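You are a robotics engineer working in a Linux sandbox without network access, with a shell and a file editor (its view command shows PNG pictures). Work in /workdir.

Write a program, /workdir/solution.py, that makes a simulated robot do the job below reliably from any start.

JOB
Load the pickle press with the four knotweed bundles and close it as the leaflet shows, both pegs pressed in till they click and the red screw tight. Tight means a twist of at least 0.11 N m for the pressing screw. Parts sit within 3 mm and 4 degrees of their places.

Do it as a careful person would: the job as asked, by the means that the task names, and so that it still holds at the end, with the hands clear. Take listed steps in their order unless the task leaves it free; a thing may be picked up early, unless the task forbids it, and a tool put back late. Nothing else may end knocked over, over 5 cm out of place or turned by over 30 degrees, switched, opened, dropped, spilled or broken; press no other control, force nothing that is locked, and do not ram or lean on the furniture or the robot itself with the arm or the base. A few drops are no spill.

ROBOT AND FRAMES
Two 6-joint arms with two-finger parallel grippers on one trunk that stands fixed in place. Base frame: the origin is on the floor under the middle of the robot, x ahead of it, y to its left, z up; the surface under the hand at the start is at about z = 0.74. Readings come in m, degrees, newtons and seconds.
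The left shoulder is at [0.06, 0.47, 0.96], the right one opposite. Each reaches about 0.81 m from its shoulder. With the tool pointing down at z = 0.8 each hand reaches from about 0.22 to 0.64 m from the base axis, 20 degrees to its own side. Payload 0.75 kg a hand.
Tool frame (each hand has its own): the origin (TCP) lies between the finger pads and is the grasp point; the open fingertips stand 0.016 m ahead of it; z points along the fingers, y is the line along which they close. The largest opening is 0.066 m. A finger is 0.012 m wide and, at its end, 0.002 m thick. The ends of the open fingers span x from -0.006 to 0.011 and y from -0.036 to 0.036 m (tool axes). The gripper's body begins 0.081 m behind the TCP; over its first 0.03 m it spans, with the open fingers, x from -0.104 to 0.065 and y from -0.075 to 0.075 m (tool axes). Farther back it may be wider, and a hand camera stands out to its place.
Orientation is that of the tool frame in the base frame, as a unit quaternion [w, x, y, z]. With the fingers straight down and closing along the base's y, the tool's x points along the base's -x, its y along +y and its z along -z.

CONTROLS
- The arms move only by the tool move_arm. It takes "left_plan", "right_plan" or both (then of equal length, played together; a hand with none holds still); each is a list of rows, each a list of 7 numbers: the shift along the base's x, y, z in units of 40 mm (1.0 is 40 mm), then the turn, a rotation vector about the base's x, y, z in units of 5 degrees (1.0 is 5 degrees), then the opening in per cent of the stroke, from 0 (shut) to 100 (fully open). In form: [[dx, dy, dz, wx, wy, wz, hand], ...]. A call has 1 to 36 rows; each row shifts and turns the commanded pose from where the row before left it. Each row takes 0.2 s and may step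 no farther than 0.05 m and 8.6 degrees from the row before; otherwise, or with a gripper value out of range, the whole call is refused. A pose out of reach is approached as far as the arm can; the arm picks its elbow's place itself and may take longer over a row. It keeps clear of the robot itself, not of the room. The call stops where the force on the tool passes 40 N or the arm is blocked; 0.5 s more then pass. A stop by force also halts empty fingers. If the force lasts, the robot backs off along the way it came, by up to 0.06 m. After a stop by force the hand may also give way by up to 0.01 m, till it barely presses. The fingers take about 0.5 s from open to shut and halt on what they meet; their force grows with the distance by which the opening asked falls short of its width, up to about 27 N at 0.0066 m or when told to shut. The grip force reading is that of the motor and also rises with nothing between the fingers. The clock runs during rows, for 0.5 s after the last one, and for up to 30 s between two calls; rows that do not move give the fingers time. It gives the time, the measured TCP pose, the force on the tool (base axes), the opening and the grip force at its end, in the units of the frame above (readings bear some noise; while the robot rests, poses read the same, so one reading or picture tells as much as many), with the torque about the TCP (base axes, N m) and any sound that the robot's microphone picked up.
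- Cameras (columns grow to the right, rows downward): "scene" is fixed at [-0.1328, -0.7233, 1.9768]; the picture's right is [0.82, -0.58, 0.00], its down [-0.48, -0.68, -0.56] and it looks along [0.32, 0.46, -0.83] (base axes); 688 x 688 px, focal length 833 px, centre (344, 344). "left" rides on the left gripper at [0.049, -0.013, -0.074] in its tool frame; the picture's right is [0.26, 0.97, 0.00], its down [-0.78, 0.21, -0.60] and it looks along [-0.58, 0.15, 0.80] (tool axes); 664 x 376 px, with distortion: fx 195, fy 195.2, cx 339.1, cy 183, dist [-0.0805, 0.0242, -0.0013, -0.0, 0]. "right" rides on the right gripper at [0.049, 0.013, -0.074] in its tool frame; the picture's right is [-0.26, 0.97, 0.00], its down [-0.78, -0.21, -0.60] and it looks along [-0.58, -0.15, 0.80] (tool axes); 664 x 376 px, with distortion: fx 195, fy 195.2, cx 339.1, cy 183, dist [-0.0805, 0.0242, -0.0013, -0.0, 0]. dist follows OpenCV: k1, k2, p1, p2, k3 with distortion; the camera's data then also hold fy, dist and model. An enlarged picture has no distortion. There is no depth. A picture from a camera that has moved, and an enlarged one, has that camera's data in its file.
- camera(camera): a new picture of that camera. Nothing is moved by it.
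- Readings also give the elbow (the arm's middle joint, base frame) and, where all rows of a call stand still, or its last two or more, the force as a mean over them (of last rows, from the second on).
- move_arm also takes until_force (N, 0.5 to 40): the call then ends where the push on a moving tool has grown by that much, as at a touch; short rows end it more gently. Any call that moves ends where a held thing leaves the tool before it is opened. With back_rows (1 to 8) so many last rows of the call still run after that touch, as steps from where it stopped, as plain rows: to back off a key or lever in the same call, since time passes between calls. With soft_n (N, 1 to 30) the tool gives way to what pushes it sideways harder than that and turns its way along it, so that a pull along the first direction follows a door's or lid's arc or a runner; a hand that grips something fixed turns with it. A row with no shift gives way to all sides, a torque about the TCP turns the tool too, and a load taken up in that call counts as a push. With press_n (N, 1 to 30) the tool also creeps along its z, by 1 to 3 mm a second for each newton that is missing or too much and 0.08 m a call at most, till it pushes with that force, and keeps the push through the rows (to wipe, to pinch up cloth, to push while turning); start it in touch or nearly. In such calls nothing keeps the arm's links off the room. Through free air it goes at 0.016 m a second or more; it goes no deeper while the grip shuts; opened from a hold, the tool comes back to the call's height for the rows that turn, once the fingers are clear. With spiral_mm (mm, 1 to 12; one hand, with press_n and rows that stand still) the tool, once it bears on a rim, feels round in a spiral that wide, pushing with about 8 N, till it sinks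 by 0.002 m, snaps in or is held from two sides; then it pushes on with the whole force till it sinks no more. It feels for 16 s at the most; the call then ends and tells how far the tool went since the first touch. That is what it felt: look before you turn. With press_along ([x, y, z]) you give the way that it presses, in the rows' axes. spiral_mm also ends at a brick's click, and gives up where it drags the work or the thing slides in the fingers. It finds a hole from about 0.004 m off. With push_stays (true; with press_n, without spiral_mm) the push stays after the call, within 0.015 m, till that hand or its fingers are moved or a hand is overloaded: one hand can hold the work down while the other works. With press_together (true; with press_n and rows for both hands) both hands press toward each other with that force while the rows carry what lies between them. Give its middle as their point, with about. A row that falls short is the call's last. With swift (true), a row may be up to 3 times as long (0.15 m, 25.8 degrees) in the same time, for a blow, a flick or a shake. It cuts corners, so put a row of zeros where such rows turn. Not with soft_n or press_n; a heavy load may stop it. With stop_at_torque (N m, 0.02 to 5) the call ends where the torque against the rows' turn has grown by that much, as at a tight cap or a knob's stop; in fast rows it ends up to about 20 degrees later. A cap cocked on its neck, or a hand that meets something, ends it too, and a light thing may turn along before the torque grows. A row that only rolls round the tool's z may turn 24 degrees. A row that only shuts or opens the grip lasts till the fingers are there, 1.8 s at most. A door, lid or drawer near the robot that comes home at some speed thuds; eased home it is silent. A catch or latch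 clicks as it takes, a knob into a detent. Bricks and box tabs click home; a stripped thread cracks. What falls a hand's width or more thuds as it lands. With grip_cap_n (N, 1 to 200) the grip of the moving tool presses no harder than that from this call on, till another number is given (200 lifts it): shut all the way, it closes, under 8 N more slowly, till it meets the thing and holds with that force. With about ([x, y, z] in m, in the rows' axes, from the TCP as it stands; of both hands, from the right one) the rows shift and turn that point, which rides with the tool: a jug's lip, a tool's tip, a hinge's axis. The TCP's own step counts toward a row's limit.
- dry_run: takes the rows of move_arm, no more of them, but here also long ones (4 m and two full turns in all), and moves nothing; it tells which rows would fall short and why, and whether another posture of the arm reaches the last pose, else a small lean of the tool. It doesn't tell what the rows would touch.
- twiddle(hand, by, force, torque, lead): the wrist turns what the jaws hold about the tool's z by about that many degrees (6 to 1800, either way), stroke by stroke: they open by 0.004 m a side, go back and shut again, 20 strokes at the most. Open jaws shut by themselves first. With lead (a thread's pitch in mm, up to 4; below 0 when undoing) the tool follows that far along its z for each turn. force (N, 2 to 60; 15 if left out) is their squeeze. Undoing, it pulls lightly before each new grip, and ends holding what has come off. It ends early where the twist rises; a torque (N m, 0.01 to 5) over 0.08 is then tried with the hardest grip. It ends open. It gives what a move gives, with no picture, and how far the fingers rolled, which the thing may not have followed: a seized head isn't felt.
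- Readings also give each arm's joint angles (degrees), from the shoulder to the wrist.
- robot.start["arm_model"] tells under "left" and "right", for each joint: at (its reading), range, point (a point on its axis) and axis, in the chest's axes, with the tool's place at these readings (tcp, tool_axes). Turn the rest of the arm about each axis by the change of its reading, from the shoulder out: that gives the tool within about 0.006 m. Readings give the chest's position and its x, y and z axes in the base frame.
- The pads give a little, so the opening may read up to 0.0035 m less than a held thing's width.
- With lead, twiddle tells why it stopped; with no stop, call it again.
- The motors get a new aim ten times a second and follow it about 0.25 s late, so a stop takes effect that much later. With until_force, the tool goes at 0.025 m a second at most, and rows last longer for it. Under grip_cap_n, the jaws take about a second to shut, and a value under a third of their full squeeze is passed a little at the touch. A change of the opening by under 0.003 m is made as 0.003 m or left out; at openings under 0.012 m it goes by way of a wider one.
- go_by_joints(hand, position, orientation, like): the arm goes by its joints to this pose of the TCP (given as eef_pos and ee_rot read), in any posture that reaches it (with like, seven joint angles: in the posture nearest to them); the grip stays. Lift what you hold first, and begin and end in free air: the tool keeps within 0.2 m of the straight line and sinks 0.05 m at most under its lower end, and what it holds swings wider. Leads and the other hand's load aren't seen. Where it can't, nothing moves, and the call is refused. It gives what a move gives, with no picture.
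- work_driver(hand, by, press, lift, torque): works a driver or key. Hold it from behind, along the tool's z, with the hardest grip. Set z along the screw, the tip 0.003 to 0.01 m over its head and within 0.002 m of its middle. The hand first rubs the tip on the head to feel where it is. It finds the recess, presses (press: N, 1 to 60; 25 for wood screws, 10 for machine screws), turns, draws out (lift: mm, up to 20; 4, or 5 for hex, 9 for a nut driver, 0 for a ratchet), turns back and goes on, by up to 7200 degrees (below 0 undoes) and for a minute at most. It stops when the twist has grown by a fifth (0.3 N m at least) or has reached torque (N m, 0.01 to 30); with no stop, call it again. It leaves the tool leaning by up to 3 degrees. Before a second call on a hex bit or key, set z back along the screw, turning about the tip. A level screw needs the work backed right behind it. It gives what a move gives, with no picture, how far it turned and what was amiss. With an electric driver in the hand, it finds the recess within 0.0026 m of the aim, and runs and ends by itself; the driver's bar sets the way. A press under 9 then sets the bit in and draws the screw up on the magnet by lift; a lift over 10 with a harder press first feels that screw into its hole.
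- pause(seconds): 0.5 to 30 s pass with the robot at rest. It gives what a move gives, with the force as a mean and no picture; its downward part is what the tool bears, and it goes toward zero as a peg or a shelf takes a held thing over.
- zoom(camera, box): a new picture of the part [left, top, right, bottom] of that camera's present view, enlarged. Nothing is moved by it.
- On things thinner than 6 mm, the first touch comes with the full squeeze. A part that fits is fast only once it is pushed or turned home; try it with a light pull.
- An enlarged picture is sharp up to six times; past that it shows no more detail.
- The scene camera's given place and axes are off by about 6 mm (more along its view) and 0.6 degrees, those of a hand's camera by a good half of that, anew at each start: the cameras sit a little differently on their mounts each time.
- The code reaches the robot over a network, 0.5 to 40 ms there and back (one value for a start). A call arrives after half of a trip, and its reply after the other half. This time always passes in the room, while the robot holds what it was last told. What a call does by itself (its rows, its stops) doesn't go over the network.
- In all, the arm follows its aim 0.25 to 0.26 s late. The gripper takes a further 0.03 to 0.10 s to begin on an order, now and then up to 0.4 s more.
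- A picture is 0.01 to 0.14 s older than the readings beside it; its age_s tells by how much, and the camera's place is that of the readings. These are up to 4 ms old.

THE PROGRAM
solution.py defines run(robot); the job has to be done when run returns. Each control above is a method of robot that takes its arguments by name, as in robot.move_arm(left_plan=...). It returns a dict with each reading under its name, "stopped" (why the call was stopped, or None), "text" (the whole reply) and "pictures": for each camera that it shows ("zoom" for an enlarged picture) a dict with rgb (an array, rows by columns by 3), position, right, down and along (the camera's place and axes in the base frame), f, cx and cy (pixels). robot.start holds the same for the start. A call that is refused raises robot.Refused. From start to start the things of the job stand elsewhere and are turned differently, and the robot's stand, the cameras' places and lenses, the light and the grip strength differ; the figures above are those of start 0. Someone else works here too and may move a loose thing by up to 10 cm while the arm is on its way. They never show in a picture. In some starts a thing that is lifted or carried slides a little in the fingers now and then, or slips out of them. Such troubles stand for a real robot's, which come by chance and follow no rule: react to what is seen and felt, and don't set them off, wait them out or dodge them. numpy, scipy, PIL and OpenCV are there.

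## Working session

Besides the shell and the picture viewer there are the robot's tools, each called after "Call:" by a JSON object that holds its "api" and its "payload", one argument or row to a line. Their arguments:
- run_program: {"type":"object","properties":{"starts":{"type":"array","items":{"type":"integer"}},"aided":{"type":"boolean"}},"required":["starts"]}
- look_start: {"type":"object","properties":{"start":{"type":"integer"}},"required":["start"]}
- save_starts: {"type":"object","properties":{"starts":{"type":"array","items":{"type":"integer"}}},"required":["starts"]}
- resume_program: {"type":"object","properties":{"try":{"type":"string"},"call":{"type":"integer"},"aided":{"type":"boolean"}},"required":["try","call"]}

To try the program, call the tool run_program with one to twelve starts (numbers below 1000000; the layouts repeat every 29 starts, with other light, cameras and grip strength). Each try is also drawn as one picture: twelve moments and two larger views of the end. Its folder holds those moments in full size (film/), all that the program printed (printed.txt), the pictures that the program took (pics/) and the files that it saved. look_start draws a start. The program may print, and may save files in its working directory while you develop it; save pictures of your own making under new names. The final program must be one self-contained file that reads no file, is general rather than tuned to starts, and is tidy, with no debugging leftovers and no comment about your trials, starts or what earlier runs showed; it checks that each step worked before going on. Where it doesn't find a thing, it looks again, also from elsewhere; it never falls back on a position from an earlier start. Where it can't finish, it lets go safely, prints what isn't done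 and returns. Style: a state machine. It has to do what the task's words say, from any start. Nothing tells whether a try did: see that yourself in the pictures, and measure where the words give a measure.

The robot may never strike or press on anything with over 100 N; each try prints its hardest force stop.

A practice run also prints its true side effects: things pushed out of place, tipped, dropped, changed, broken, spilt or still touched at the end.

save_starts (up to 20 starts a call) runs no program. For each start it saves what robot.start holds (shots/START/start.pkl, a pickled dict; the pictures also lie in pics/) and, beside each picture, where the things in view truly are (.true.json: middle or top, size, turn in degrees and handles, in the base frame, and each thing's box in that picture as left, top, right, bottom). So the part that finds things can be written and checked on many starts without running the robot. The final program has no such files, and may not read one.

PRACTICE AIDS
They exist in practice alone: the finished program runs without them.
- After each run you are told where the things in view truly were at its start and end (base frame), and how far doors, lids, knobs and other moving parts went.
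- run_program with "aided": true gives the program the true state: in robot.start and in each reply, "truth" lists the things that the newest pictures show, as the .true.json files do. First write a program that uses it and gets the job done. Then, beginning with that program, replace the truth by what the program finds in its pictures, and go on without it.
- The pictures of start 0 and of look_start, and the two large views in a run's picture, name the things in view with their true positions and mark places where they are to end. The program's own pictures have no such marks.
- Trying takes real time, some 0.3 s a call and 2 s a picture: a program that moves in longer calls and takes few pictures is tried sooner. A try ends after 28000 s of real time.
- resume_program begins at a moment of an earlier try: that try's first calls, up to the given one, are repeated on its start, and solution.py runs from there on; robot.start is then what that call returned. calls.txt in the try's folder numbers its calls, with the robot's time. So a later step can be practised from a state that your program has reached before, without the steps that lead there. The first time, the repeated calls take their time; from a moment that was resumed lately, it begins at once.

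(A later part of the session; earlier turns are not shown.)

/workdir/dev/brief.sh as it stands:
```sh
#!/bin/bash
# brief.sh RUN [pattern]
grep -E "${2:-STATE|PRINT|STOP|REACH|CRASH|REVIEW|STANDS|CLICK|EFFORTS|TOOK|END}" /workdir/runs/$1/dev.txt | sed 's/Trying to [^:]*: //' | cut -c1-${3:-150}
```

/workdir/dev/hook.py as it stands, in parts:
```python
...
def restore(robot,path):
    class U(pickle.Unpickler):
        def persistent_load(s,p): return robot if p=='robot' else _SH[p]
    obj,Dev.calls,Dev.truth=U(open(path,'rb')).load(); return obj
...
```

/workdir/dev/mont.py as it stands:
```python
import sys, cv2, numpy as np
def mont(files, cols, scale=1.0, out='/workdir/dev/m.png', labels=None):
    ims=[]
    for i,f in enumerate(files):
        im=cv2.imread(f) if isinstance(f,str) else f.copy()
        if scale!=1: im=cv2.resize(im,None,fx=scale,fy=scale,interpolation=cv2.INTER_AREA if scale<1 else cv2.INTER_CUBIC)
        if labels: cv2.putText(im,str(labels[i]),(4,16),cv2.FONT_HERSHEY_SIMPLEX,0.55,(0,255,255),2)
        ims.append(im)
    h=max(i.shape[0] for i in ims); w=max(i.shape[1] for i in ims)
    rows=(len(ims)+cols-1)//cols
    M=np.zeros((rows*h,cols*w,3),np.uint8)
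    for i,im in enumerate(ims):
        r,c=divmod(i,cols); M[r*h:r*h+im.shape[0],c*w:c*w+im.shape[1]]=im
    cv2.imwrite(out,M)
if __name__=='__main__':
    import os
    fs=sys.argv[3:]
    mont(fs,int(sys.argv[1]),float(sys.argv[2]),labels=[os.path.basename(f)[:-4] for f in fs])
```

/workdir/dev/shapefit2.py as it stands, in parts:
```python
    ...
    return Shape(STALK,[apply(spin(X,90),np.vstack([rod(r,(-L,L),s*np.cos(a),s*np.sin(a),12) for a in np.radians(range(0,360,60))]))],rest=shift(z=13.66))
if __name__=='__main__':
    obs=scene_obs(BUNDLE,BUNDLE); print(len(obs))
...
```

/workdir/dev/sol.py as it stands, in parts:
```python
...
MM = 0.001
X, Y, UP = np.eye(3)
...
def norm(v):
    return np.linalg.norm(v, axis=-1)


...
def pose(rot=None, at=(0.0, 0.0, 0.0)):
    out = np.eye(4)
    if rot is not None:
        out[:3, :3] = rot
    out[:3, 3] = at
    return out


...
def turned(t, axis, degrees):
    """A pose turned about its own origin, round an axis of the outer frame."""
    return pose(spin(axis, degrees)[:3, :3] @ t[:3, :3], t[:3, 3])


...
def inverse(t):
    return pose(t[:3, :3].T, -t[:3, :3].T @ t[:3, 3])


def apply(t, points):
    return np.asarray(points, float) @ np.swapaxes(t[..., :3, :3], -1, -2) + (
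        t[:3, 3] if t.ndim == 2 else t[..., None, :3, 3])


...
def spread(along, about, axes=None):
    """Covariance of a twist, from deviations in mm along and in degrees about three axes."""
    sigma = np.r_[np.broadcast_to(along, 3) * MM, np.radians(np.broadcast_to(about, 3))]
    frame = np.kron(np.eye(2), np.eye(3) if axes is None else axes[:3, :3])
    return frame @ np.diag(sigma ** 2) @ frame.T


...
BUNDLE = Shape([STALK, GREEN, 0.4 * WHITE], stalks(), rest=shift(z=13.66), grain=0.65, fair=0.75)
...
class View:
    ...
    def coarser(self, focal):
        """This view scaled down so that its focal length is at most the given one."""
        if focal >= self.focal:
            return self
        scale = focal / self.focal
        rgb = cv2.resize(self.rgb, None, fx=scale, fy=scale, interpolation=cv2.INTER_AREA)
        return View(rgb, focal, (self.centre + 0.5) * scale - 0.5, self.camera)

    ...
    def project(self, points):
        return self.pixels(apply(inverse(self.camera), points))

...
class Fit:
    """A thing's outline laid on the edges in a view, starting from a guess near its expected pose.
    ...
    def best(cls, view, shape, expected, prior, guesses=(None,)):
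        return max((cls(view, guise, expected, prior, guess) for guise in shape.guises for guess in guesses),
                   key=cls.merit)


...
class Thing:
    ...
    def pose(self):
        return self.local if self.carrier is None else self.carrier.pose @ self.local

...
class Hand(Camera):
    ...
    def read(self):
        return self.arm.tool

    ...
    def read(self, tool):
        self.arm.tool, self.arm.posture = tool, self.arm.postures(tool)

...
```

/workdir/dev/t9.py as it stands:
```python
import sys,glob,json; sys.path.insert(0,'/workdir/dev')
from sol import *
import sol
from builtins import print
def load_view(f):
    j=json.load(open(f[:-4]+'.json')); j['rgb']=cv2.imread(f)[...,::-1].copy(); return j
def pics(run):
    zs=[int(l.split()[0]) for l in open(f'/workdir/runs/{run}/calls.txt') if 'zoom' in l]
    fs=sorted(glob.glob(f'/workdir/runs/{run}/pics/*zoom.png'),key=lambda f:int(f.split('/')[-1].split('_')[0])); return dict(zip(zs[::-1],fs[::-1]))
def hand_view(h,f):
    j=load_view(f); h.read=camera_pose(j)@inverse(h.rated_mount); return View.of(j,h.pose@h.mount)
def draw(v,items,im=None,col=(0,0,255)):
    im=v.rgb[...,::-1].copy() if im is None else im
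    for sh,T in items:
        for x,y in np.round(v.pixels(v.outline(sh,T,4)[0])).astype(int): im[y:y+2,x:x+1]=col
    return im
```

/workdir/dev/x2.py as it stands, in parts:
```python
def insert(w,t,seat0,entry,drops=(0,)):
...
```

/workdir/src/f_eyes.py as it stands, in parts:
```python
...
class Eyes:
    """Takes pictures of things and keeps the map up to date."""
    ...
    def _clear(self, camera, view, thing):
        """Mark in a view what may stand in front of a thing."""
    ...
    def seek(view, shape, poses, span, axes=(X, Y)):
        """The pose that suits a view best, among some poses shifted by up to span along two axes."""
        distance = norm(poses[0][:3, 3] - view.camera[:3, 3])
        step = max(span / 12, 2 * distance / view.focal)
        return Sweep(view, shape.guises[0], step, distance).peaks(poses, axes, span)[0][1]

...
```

```bash
cd /workdir; for s in 2 12; do echo "== $s"; dev/brief.sh 044_start$s "STATE|PRINT|STOP|REACH|CRASH|REVIEW|STANDS|CLICK|TOOK|END|UNSEEN|SOUND" 125; done
```

```text
== 2
[0 0] STATE SURVEY t 0 cpu 0
[69 52] STATE TUB t 93 cpu 35
[69 52] STATE GRID t 100 cpu 40
[84 81] TOOK grid left yaw lean roll 90 9 0 cost 0.5
[124 137] REVIEW True grid [0.1 1.2 4. ] yaw 0.2 tilt 0.2 TRUE [0.2 1.  4. ] yaw 0 tilt 0
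[124 137] STATE BUNDLES t 152 cpu 51
[142 180] TOOK bundle left yaw lean roll -90 0 -23 cost 3.5
[161 212]   UNSEEN left tub
[161 212] REVIEW False bundle [60.3  0.4 21.7] yaw 0.3 tilt 0.0 TRUE [60.2 -1.6 22. ] yaw 2 tilt 0
[165 217]   UNSEEN left tub
[165 217] REVIEW False bundle [60.6  0.8 21.7] yaw 0.1 tilt 0.0 TRUE [62.4 -1.1 22. ] yaw 2 tilt 0
[169 222]   UNSEEN left tub
[169 222] REVIEW False bundle [61.1 -0.6 21.7] yaw 0.0 tilt 0.0 TRUE [62.9 -3.2 22. ] yaw 2 tilt 0
[176 233]   UNSEEN left tub
[176 233] REVIEW False bundle [61.   1.3 21.7] yaw 0.1 tilt 0.0 TRUE [62.1 -2.  22. ] yaw 2 tilt 0
[180 238] REVIEW True bundle [61.9  0.5 21.7] yaw 1.2 tilt 0.4 TRUE [62.4 -1.1 22. ] yaw 2 tilt 0
[180 238] STATE BUNDLES t 226 cpu 74
[197 285] TOOK bundle left yaw lean roll -90 0 -23 cost 3.8
[221 320] REVIEW True bundle [-59.8  -0.9  21.6] yaw 1.7 tilt 0.2 TRUE [-59.4  -0.7  22. ] yaw 3 tilt 123
[225 324] REVIEW True bundle [-59.   -0.5  21.7] yaw 2.6 tilt 0.4 TRUE [-58.2   0.1  22. ] yaw 4 tilt 123
[225 324] STATE BUNDLES t 294 cpu 98
[241 364] TOOK bundle left yaw lean roll 90 0 0 cost 1.8
[260 389] REVIEW False bundle [22.2  4.  21.6] yaw -0.3 tilt 0.2 TRUE [22.6  5.4 22. ] yaw 1 tilt 0
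[268 400] REVIEW False bundle [21.1 -0.8 21.5] yaw 1.2 tilt 0.1 TRUE [21.6  0.5 22. ] yaw 3 tilt 0
[276 412] REVIEW False bundle [23.4 -1.8 18. ] yaw -0.2 tilt 3.3 TRUE [21.8  1.5 22. ] yaw 3 tilt 1
[284 424] REVIEW False bundle [19.4  2.7 21.5] yaw -0.3 tilt 0.2 TRUE [18.3  4.3 22. ] yaw 1 tilt 0
[288 428] REVIEW False bundle [24.6  4.7 21.7] yaw -0.1 tilt 0.0 TRUE [25.3  3.8 22. ] yaw 0 tilt 0
[288 428] PRINT the bundle does not sit in its place
[288 428] STATE BUNDLES t 370 cpu 119
[305 473] TOOK bundle left yaw lean roll -90 -8 0 cost 3.2
[322 502]   UNSEEN left tub
[322 502] REVIEW False bundle [22.9  0.4 21.7] yaw -0.4 tilt 0.0 TRUE [21.2 -1.4 22. ] yaw -1 tilt 0
[330 513] REVIEW False bundle [23.3 -2.1 21.6] yaw -1.3 tilt 0.1 TRUE [22.7 -3.8 22. ] yaw -1 tilt 0
[335 518] REVIEW True bundle [22.2  0.7 21.5] yaw 0.2 tilt 0.1 TRUE [21.4 -0.5 22. ] yaw 1 tilt 0
[339 523] REVIEW False bundle [20.9  2.1 21.5] yaw 0.1 tilt 0.2 TRUE [19.8  1.9 22. ] yaw 0 tilt 0
[339 523] PRINT the bundle does not sit in its place
[339 523] STATE BUNDLES t 435 cpu 139
[354 551] TOOK bundle left yaw lean roll -90 0 0 cost 3.9
[379 583] REVIEW True bundle [21.8 -0.3 21.5] yaw -0.4 tilt 0.2 TRUE [21.6  0.5 22. ] yaw 0 tilt 0
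[383 588] REVIEW True bundle [22.   1.5 21.6] yaw 0.2 tilt 0.1 TRUE [21.6  0.5 22. ] yaw 1 tilt 0
[383 588] STATE BUNDLES t 475 cpu 152
[400 624] TOOK bundle left yaw lean roll -90 0 0 cost 1.7
[407 638] PRINT the bundle has slid in the fingers
[408 640] STATE BUNDLES t 508 cpu 163
[427 662] REVIEW True bundle [-24.4   0.5  21.4] yaw -0.0 tilt 0.2 TRUE [-23.9   3.   22. ] yaw 1 tilt 0
[431 668] REVIEW False bundle [-24.    3.7  21.6] yaw 0.3 tilt 0.1 TRUE [-23.9   3.   22. ] yaw 1 tilt 0
[431 668] PRINT the bundle does not sit in its place
[431 668] STATE BUNDLES t 529 cpu 169
[446 706] TOOK bundle left yaw lean roll -90 0 0 cost 3.5
[468 733] REVIEW True bundle [-22.4   0.6  21.6] yaw -0.6 tilt 0.1 TRUE [-23.1   1.8  22. ] yaw 0 tilt 0
[472 738] REVIEW False bundle [-22.8   2.7  21.6] yaw -0.4 tilt 0.1 TRUE [-23.1   1.8  22. ] yaw 0 tilt 0
[472 738] PRINT the bundle does not sit in its place
[472 738] STATE BUNDLES t 583 cpu 193
[487 774] TOOK bundle left yaw lean roll -90 0 0 cost 2.9
[509 800] REVIEW True bundle [-22.9   0.9  21.5] yaw -0.3 tilt 0.1 TRUE [-23.1   1.8  22. ] yaw 0 tilt 0
[513 805] REVIEW True bundle [-23.3  -0.1  21.5] yaw -0.1 tilt 0.2 TRUE [-23.1   1.8  22. ] yaw 0 tilt 0
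[513 805] STATE BUNDLES t 635 cpu 217
[513 805] STATE PLATE t 635 cpu 217
[517 815]   UNSEEN left plate
[525 815] PRINT the plate is not where it was
[549 832] STATE PLATE t 664 cpu 227
[551 839]   UNSEEN left plate
[556 839] PRINT the plate is not where it was
[613 887] STATE PLATE t 714 cpu 243
[628 916] TOOK plate left yaw lean roll 90 18 0 cost 3.9
[652 948] REVIEW False plate [ 0.8  0.9 31.4] yaw 0.4 tilt 4.5 TRUE [ 0.2  1.  35.5] yaw 1 tilt 0
[652 948] PRINT the plate does not sit in its place
[652 948] STATE PLATE t 747 cpu 251
[667 973] TOOK plate left yaw lean roll 90 0 0 cost 1.5
[670 980] STOP stopped in row 5 (left hand): the held thing left the tool; the commanded pose is now the measured one
[671 980] PRINT the plate slipped out of the fingers
[696 1000] STATE PLATE t 785 cpu 262
[699 1012]   UNSEEN left plate
[705 1012] PRINT the plate is not where it was
[705 1012] STATE PLATE t 794 cpu 266
[708 1021]   UNSEEN left plate
[719 1021] PRINT the plate is not where it was
[719 1021] STATE PLATE t 805 cpu 270
[722 1030]   UNSEEN left plate
[735 1030] PRINT the plate is not where it was
[736 1037] PRINT Not done: put the plate on the bundles; put the lid on; press both pegs in till they click; put the screw in
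[736 1037] END t 818 cpu 275
== 12
[0 0] STATE SURVEY t 0 cpu 0
[104 82] STATE TUB t 137 cpu 54
[118 118] TOOK tub left yaw lean roll 0 0 0 cost 0.4
[132 144] STATE GRID t 175 cpu 66
[147 166] TOOK grid left yaw lean roll 90 0 0 cost 0.4
[181 216] REVIEW True grid [-1.6  0.2  4. ] yaw 0.1 tilt 0.1 TRUE [-1.4  0.1  4. ] yaw 0 tilt 0
[181 216] STATE BUNDLES t 217 cpu 74
[197 258] TOOK bundle left yaw lean roll 90 8 -23 cost 2.8
[220 296] REVIEW False bundle [57.8 -1.1 21.4] yaw 0.7 tilt 0.1 TRUE [56.1 -0.9 22. ] yaw 1 tilt 0
[225 301] REVIEW False bundle [62.5 -0.  21.5] yaw -1.0 tilt 0.2 TRUE [61.  -1.8 22. ] yaw -2 tilt 0
[231 308] REVIEW True bundle [59.9 -1.2 21.5] yaw 0.1 tilt 0.2 TRUE [58.2 -1.5 22. ] yaw 0 tilt 0
[235 312] REVIEW True bundle [58.7 -1.3 21.6] yaw -0.7 tilt 0.2 TRUE [58.2 -1.5 22. ] yaw -1 tilt 0
[235 312] STATE BUNDLES t 294 cpu 97
[251 354] TOOK bundle left yaw lean roll -90 0 -23 cost 3.8
[270 377] REVIEW True bundle [-61.   -0.3  21.7] yaw 1.2 tilt 0.2 TRUE [-61.8   1.2  22. ] yaw 2 tilt 0
[274 381] REVIEW True bundle [-61.8   0.1  21.8] yaw 2.1 tilt 0.3 TRUE [-62.6   0.6  22. ] yaw 2 tilt 0
[274 381] STATE BUNDLES t 347 cpu 118
[291 423] TOOK bundle left yaw lean roll -90 0 0 cost 1.7
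[312 454]   UNSEEN left tub
[312 454] REVIEW False bundle [22.9  0.3 21.7] yaw 0.0 tilt 0.0 TRUE [21.6  1.6 22. ] yaw -1 tilt 0
[319 466]   UNSEEN left tub
[319 466] REVIEW False bundle [21.6 -0.4 21.7] yaw 0.0 tilt 0.0 TRUE [20.   0.4 22. ] yaw 0 tilt 0
[323 471]   UNSEEN left tub
[323 471] REVIEW False bundle [23.4  0.1 21.7] yaw 0.1 tilt 0.0 TRUE [20.8  1.  22. ] yaw 0 tilt 0
[328 476] REVIEW False bundle [21.   0.9 21.5] yaw 0.8 tilt 0.0 TRUE [20.   0.4 22. ] yaw 1 tilt 0
[332 482] REVIEW True bundle [21.4 -0.2 21.6] yaw 1.3 tilt 0.1 TRUE [20.8  1.  22. ] yaw 1 tilt 0
[332 482] STATE BUNDLES t 423 cpu 145
[349 518] TOOK bundle left yaw lean roll 90 -8 0 cost 1.8
[372 552] REVIEW True bundle [-23.5   0.7  21.4] yaw 0.1 tilt 0.3 TRUE [-25.4   1.7  22. ] yaw 0 tilt 0
[376 556] REVIEW True bundle [-24.8  -0.8  21.6] yaw -0.3 tilt 0.1 TRUE [-25.4   1.7  22. ] yaw -1 tilt 0
[376 556] STATE BUNDLES t 467 cpu 159
[376 556] STATE PLATE t 467 cpu 159
[380 569]   UNSEEN left plate
[390 569] PRINT the plate is not where it was
[397 578] STATE PLATE t 485 cpu 165
[410 602] TOOK plate right yaw lean roll 90 -36 0 cost 3.0
[441 643] REVIEW True plate [-0.1 -0.6 35.3] yaw 0.0 tilt 0.3 TRUE [-1.  -2.  35.5] yaw 0 tilt 0
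[441 643] STATE LID t 526 cpu 174
[456 669] TOOK lid right yaw lean roll 270 -36 0 cost 2.2
[475 711] STATE PEGS t 573 cpu 181
[492 742] TOOK peg right yaw lean roll -90 32 18 cost 4.7
[532 795] CLICK False
[539 799] STANDS True peg [95.7  0.1 82.1] yaw 44.5 tilt 1.4 TRUE [96.3  0.3 83. ] yaw -31 tilt 1
[539 799] STATE PEGS t 626 cpu 188
[557 835] SOUND heard: snap
[558 836] CLICK True
[560 838] STATE PEGS t 642 cpu 189
[563 849]   UNSEEN left peg
[571 849] PRINT the peg is not where it was
[579 855] STATE PEGS t 661 cpu 197
[596 888] TOOK peg right yaw lean roll 0 32 0 cost 8.5
[622 928] TOOK peg right yaw lean roll -90 40 0 cost 4.2
[624 932] PRINT the right hand has no free way
[624 932] STATE PEGS t 700 cpu 207
[627 939] PRINT the right hand has no free way
[627 939] STATE PEGS t 705 cpu 209
[630 942] PRINT the right hand has no free way
[630 942] STATE PEGS t 709 cpu 211
[631 948] PRINT the right hand has no free way
[631 948] STATE PEGS t 712 cpu 212
[631 948] PRINT the right hand has no free way
[631 948] STATE PEGS t 713 cpu 213
[631 948] PRINT the right hand has no free way
[631 948] PRINT Not done: press both pegs in till they click; put the screw into the lid; tighten the screw
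[631 948] END t 718 cpu 218
```

```bash
cd /workdir/runs; ls 044_*/v/*BAD* | tr '\n' ' '; python3 ../dev/mont.py 3 1 044_start1/v/0124_left_tub_BAD.jpg 044_start1/v/0257_left_tub_BAD.jpg 044_start2/v/0161_left_tub_BAD.jpg 044_start2/v/0322_left_tub_BAD.jpg 044_start12/v/0312_left_tub_BAD.jpg 044_start4/v/0052_left_tub_BAD.jpg 044_start2/v/0517_left_plate_BAD.jpg 044_start12/v/0380_left_plate_BAD.jpg 044_start2/v/0652_left_plate.jpg
```

```text
044_start1/v/0124_left_tub_BAD.jpg 044_start1/v/0131_left_tub_BAD.jpg 044_start1/v/0141_left_tub_BAD.jpg 044_start1/v/0257_left_tub_BAD.jpg 044_start1/v/0268_left_tub_BAD.jpg 044_start1/v/0275_left_tub_BAD.jpg 044_start12/v/0312_left_tub_BAD.jpg 044_start12/v/0319_left_tub_BAD.jpg 044_start12/v/0323_left_tub_BAD.jpg 044_start12/v/0380_left_plate_BAD.jpg 044_start12/v/0563_left_peg_BAD.jpg 044_start2/v/0161_left_tub_BAD.jpg 044_start2/v/0165_left_tub_BAD.jpg 044_start2/v/0169_left_tub_BAD.jpg 044_start2/v/0176_left_tub_BAD.jpg 044_start2/v/0322_left_tub_BAD.jpg 044_start2/v/0517_left_plate_BAD.jpg 044_start2/v/0551_left_plate_BAD.jpg 044_start2/v/0699_left_plate_BAD.jpg 044_start2/v/0708_left_plate_BAD.jpg 044_start2/v/0722_left_plate_BAD.jpg 044_start4/v/0052_left_tub_BAD.jpg 
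```

View /workdir/dev/m.png

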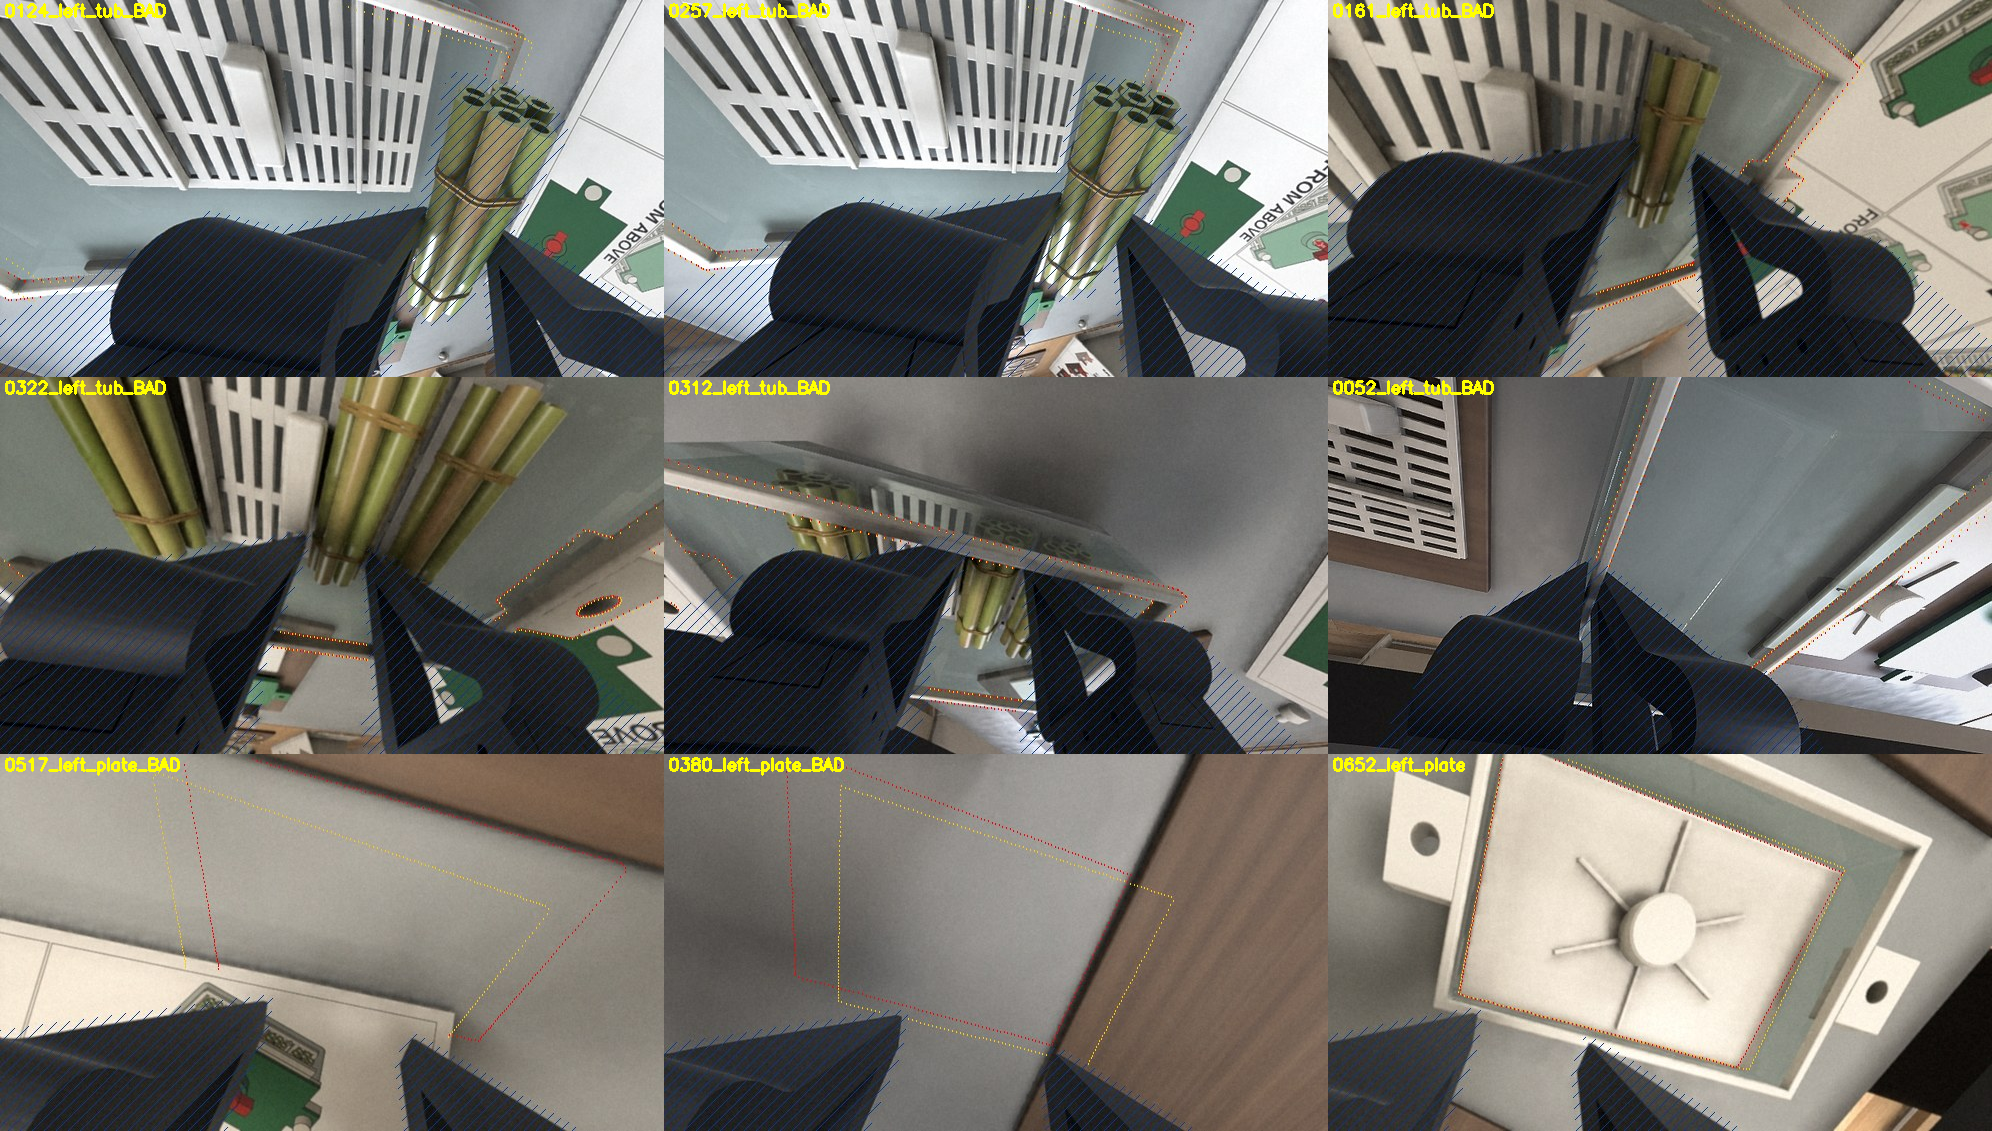

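```bash
cd /workdir; cat > dev/u1.py <<'E'
import sys,re; sys.path.insert(0,'/workdir/dev')
from t9 import *
def run_ctx(run):
    cks=sorted(glob.glob(f'/workdir/runs/{run}/ck_*.pkl'),key=lambda f:int(f.split('_')[-1][:-4]))
    jobs=[(int(f.split('_')[-1][:-4]),f) for f in cks]
    return pics(run),jobs
def job_at(jobs,call,after=False):
    f=[f for c,f in jobs if c<=call][-1] if not after else [f for c,f in jobs if c>=call][0]
    return restore(None,f)[0][0]
def rect(v,at,z,half=(22,52),ppm=8):
    xs=np.arange(-half[0]*ppm,half[0]*ppm)/ppm; ys=np.arange(-half[1]*ppm,half[1]*ppm)/ppm
    G=np.stack(np.meshgrid(xs,ys),-1); zz=z(G[...,0]) if callable(z) else np.full(G.shape[:2],z)
    P=np.dstack([G,zz])*MM
    return cv2.remap(v.rgb[...,::-1].copy(),v.project(apply(at,P.reshape(-1,3))).reshape(*G.shape).astype(np.float32),None,cv2.INTER_CUBIC)
def top(x):
    return np.max([cz+np.sqrt(np.maximum(4.93**2-(x-cx)**2,0))-20*(abs(x-cx)>4.93) for cx,cz in ((-10,0),(10,0),(-5,8.66),(5,8.66))]+[0*x],axis=0)
if __name__=='__main__':
  out=[]
  for run in ('044_start4','044_start2','044_start12','044_start1'):
    P,jobs=run_ctx(run); L=open(f'/workdir/runs/{run}/dev.txt').read().split('\n'); n=0
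    for i,l in enumerate(L):
        m=re.match(r'\[(\d+) \d+\]  measure (left|right) bundle span (\d+)/.* shown (\S+)',l)
        if m and int(m[3])>=10 and float(m[4])>.9 and n<4:
            c=int(m[1]); job=job_at(jobs,c); h=[h for h in job.hands if h.name==m[2]][0]; v=hand_view(h,P[c])
            b=min([b for b in job.bundles if b.known],key=lambda b:norm(v.project(b.pose[:3,3])-v.size/2))
            pr=spread((15,15,2),(1,1,4)); g=Eyes.seek(v,BUNDLE,[turned(b.pose,UP,a) for a in (-4,0,4)],.02)
            f=Fit(v.coarser(300),BUNDLE,b.pose,pr,g); im=rect(v,f.pose,top,ppm=6)
            for y in (-44,-26,0,26,44): im[(52+y)*6,::4]=(0,0,255)
            cv2.putText(im,'%s %d %.2f'%(run[9:],c,f.match),(2,14),0,.5,(0,255,255)); out.append(im); n+=1
  out+= [out[0]*0]*(16-len(out))
  cv2.imwrite('/workdir/dev/m.png',np.vstack([np.hstack(out[:8]),np.hstack(out[8:16])]))
E
python3 dev/u1.py
```

```text
Traceback (most recent call last):
  File "/workdir/dev/u1.py", line 24, in <module>
    c=int(m[1]); job=job_at(jobs,c); h=[h for h in job.hands if h.name==m[2]][0]; v=hand_view(h,P[c])
                     ~~~~~~^^^^^^^^
  File "/workdir/dev/u1.py", line 9, in job_at
    return restore(None,f)[0][0]
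           ~~~~~~~~~~~~~~~~~~^^^
TypeError: 'PressJob' object is not subscriptable
```

View /workdir/dev/m.png

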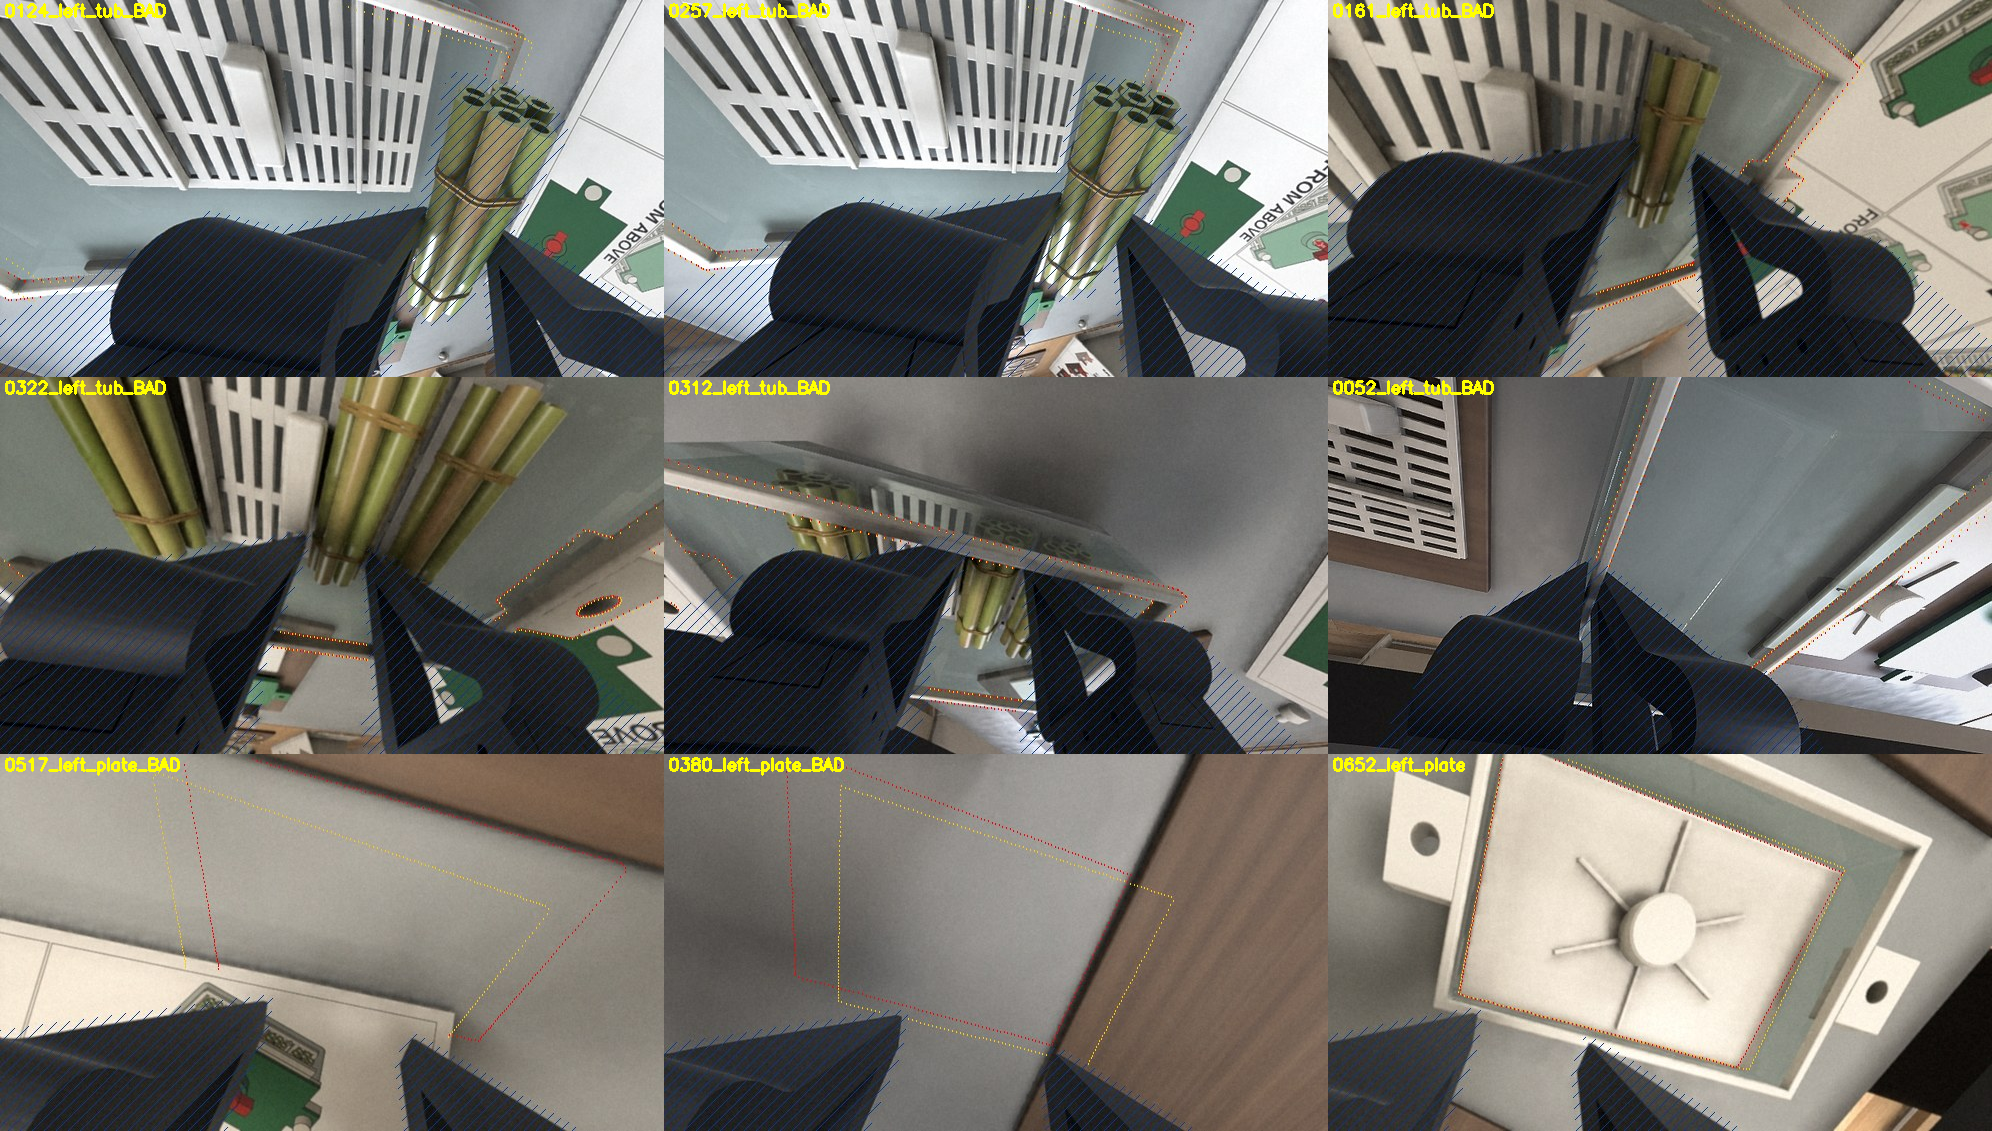

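```bash
cd /workdir; sed -i 's/restore(None,f)\[0\]\[0\]/restore(None,f)[0]/' dev/u1.py; python3 dev/u1.py && echo ok
```

```text
Traceback (most recent call last):
  File "/workdir/dev/u1.py", line 25, in <module>
    b=min([b for b in job.bundles if b.known],key=lambda b:norm(v.project(b.pose[:3,3])-v.size/2))
ValueError: min() iterable argument is empty
```

```bash
cd /workdir; sed -i 's/if m and int(m\[3\])>=10 and float(m\[4\])>.9 and n<4:/if m and int(m[3])>=10 and float(m[4])>.9 and n<4 and int(m[1])>jobs[2][0] and int(m[1]) in P:/' dev/u1.py; python3 dev/u1.py && echo ok
```

```text
ok
```

View /workdir/dev/m.png

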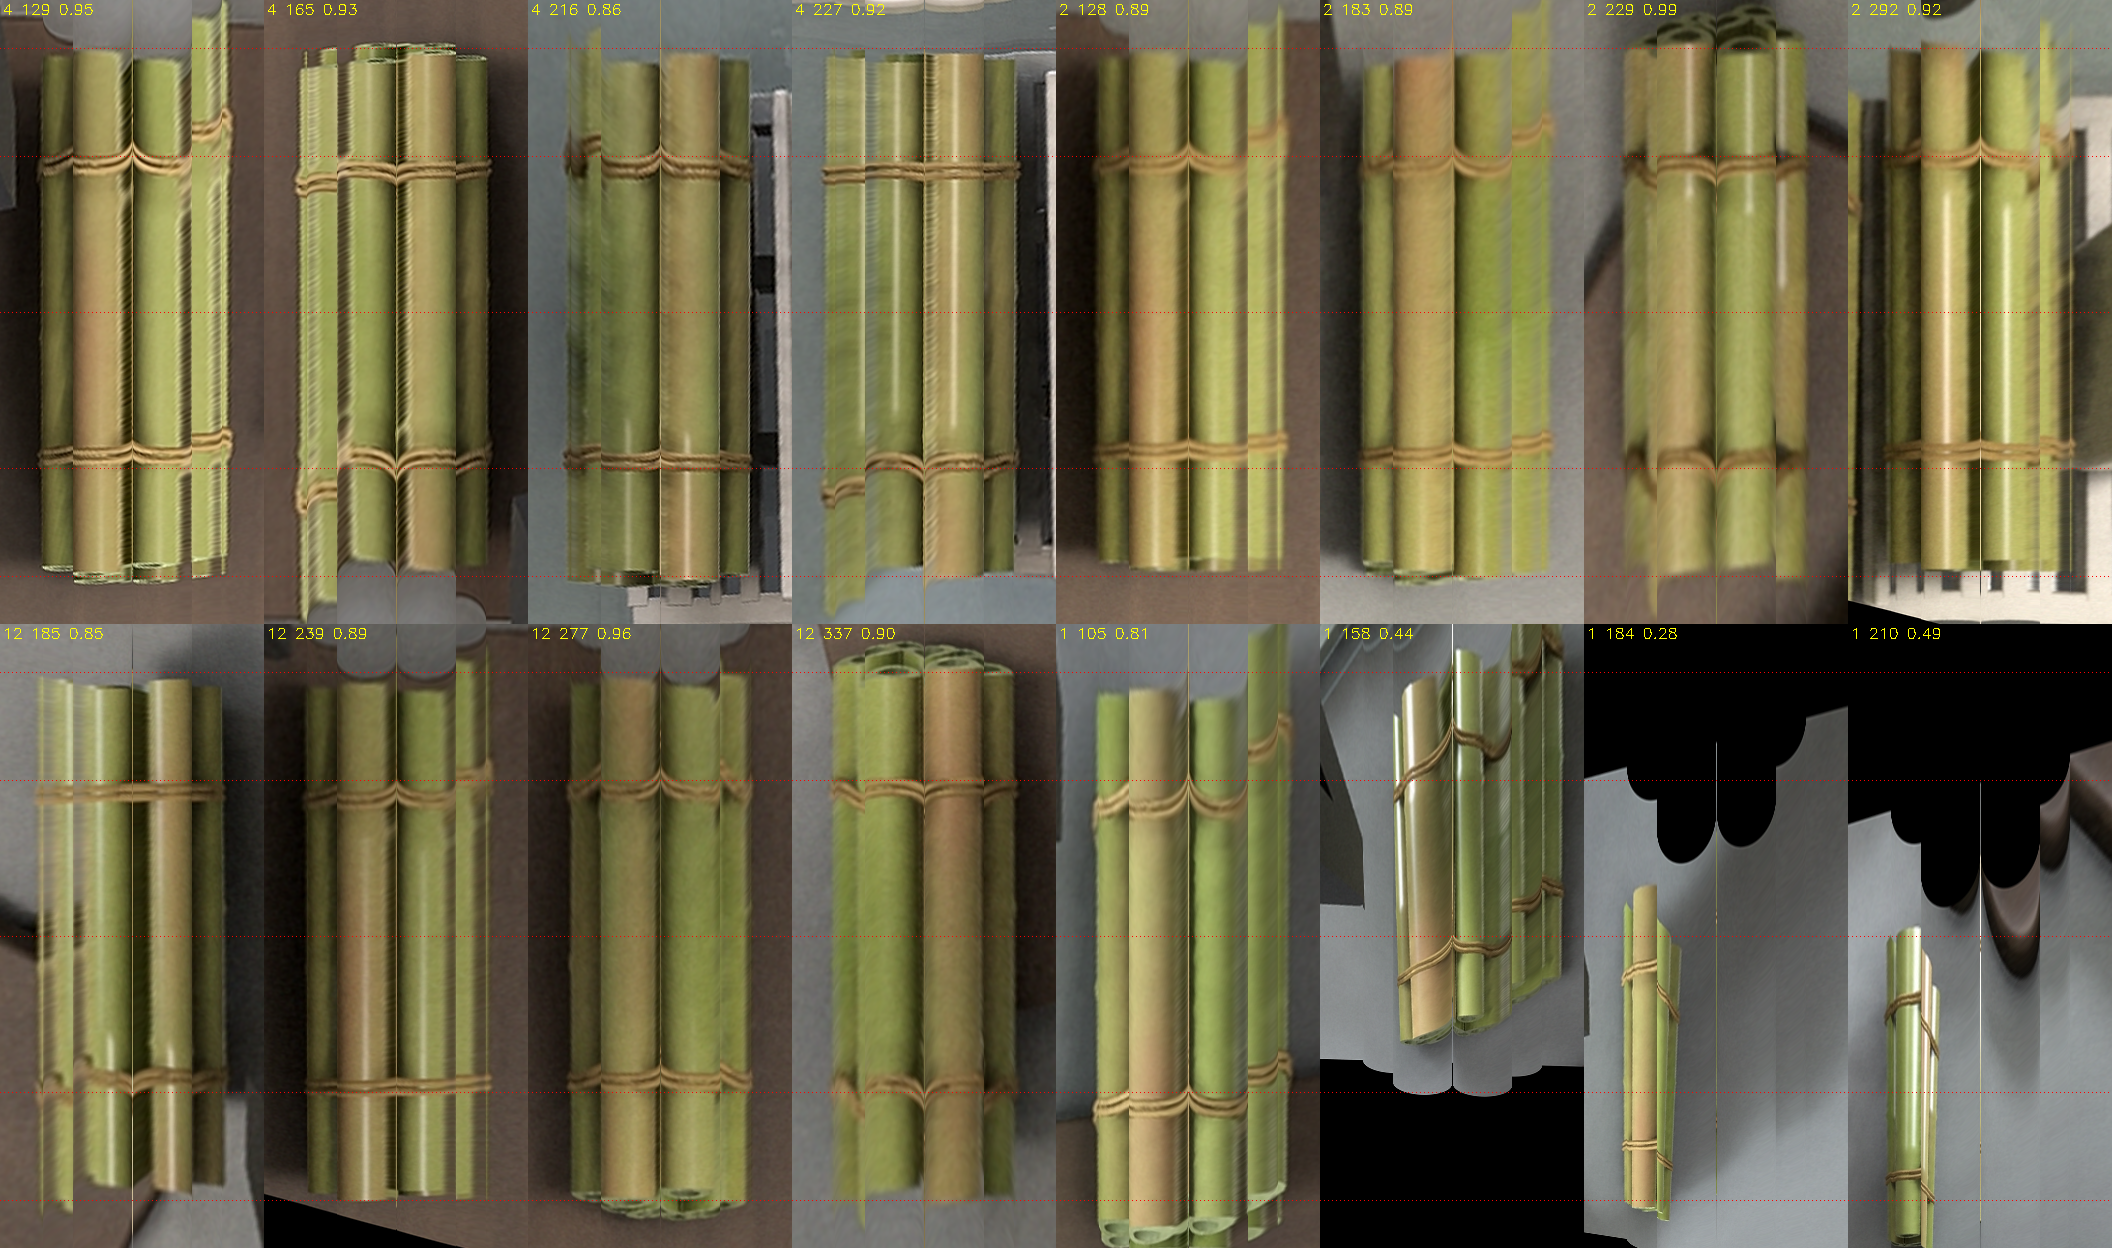

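```bash
cd /workdir; cat > dev/u2.py <<'E'
from u1 import *
out=[]
for run in ('044_start4','044_start2','044_start12','043_start4'):
    P,jobs=run_ctx(run); L=open(f'/workdir/runs/{run}/dev.txt').read().split('\n')
    for l in L:
        m=re.match(r'\[(\d+) \d+\]  measure (left|right) grid span (\d+)/.* shown (\S+)',l)
        if m and int(m[3])>=10 and float(m[4])>.8 and int(m[1])>jobs[2][0] and int(m[1]) in P:
            c=int(m[1]); job=job_at(jobs,c); h=[h for h in job.hands if h.name==m[2]][0]; v=hand_view(h,P[c]); b=job.grid; job.eyes._clear(h,v,b)
            pr=spread((15,15,5),(2,2,4)); g=Eyes.seek(v,GRID,[turned(b.pose,UP,a) for a in (-4,-2,0,2,4)],.02)
            f=Fit.best(v,GRID,b.pose,pr,[g]); im=rect(v,f.pose,4,(84,54),6)
            for y in range(-50,51,10): im[(54+y)*6,::6]=(0,0,255)
            for y in range(-80,81,10): im[::6,(84+y)*6]=(0,0,255)
            cam=apply(inverse(f.pose),v.camera[:3,3])*1000
            cv2.putText(im,'%s %d %.2f %s'%(run[9:],c,f.match,cam.round()),(2,14),0,.5,(0,255,255)); out.append(im); break
out+=[out[0]*0]*(4-len(out))
cv2.imwrite('/workdir/dev/m.png',np.vstack([np.hstack(out[:2]),np.hstack(out[2:4])]))
E
cd dev; python3 u2.py && echo ok
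```

```text
ok
```

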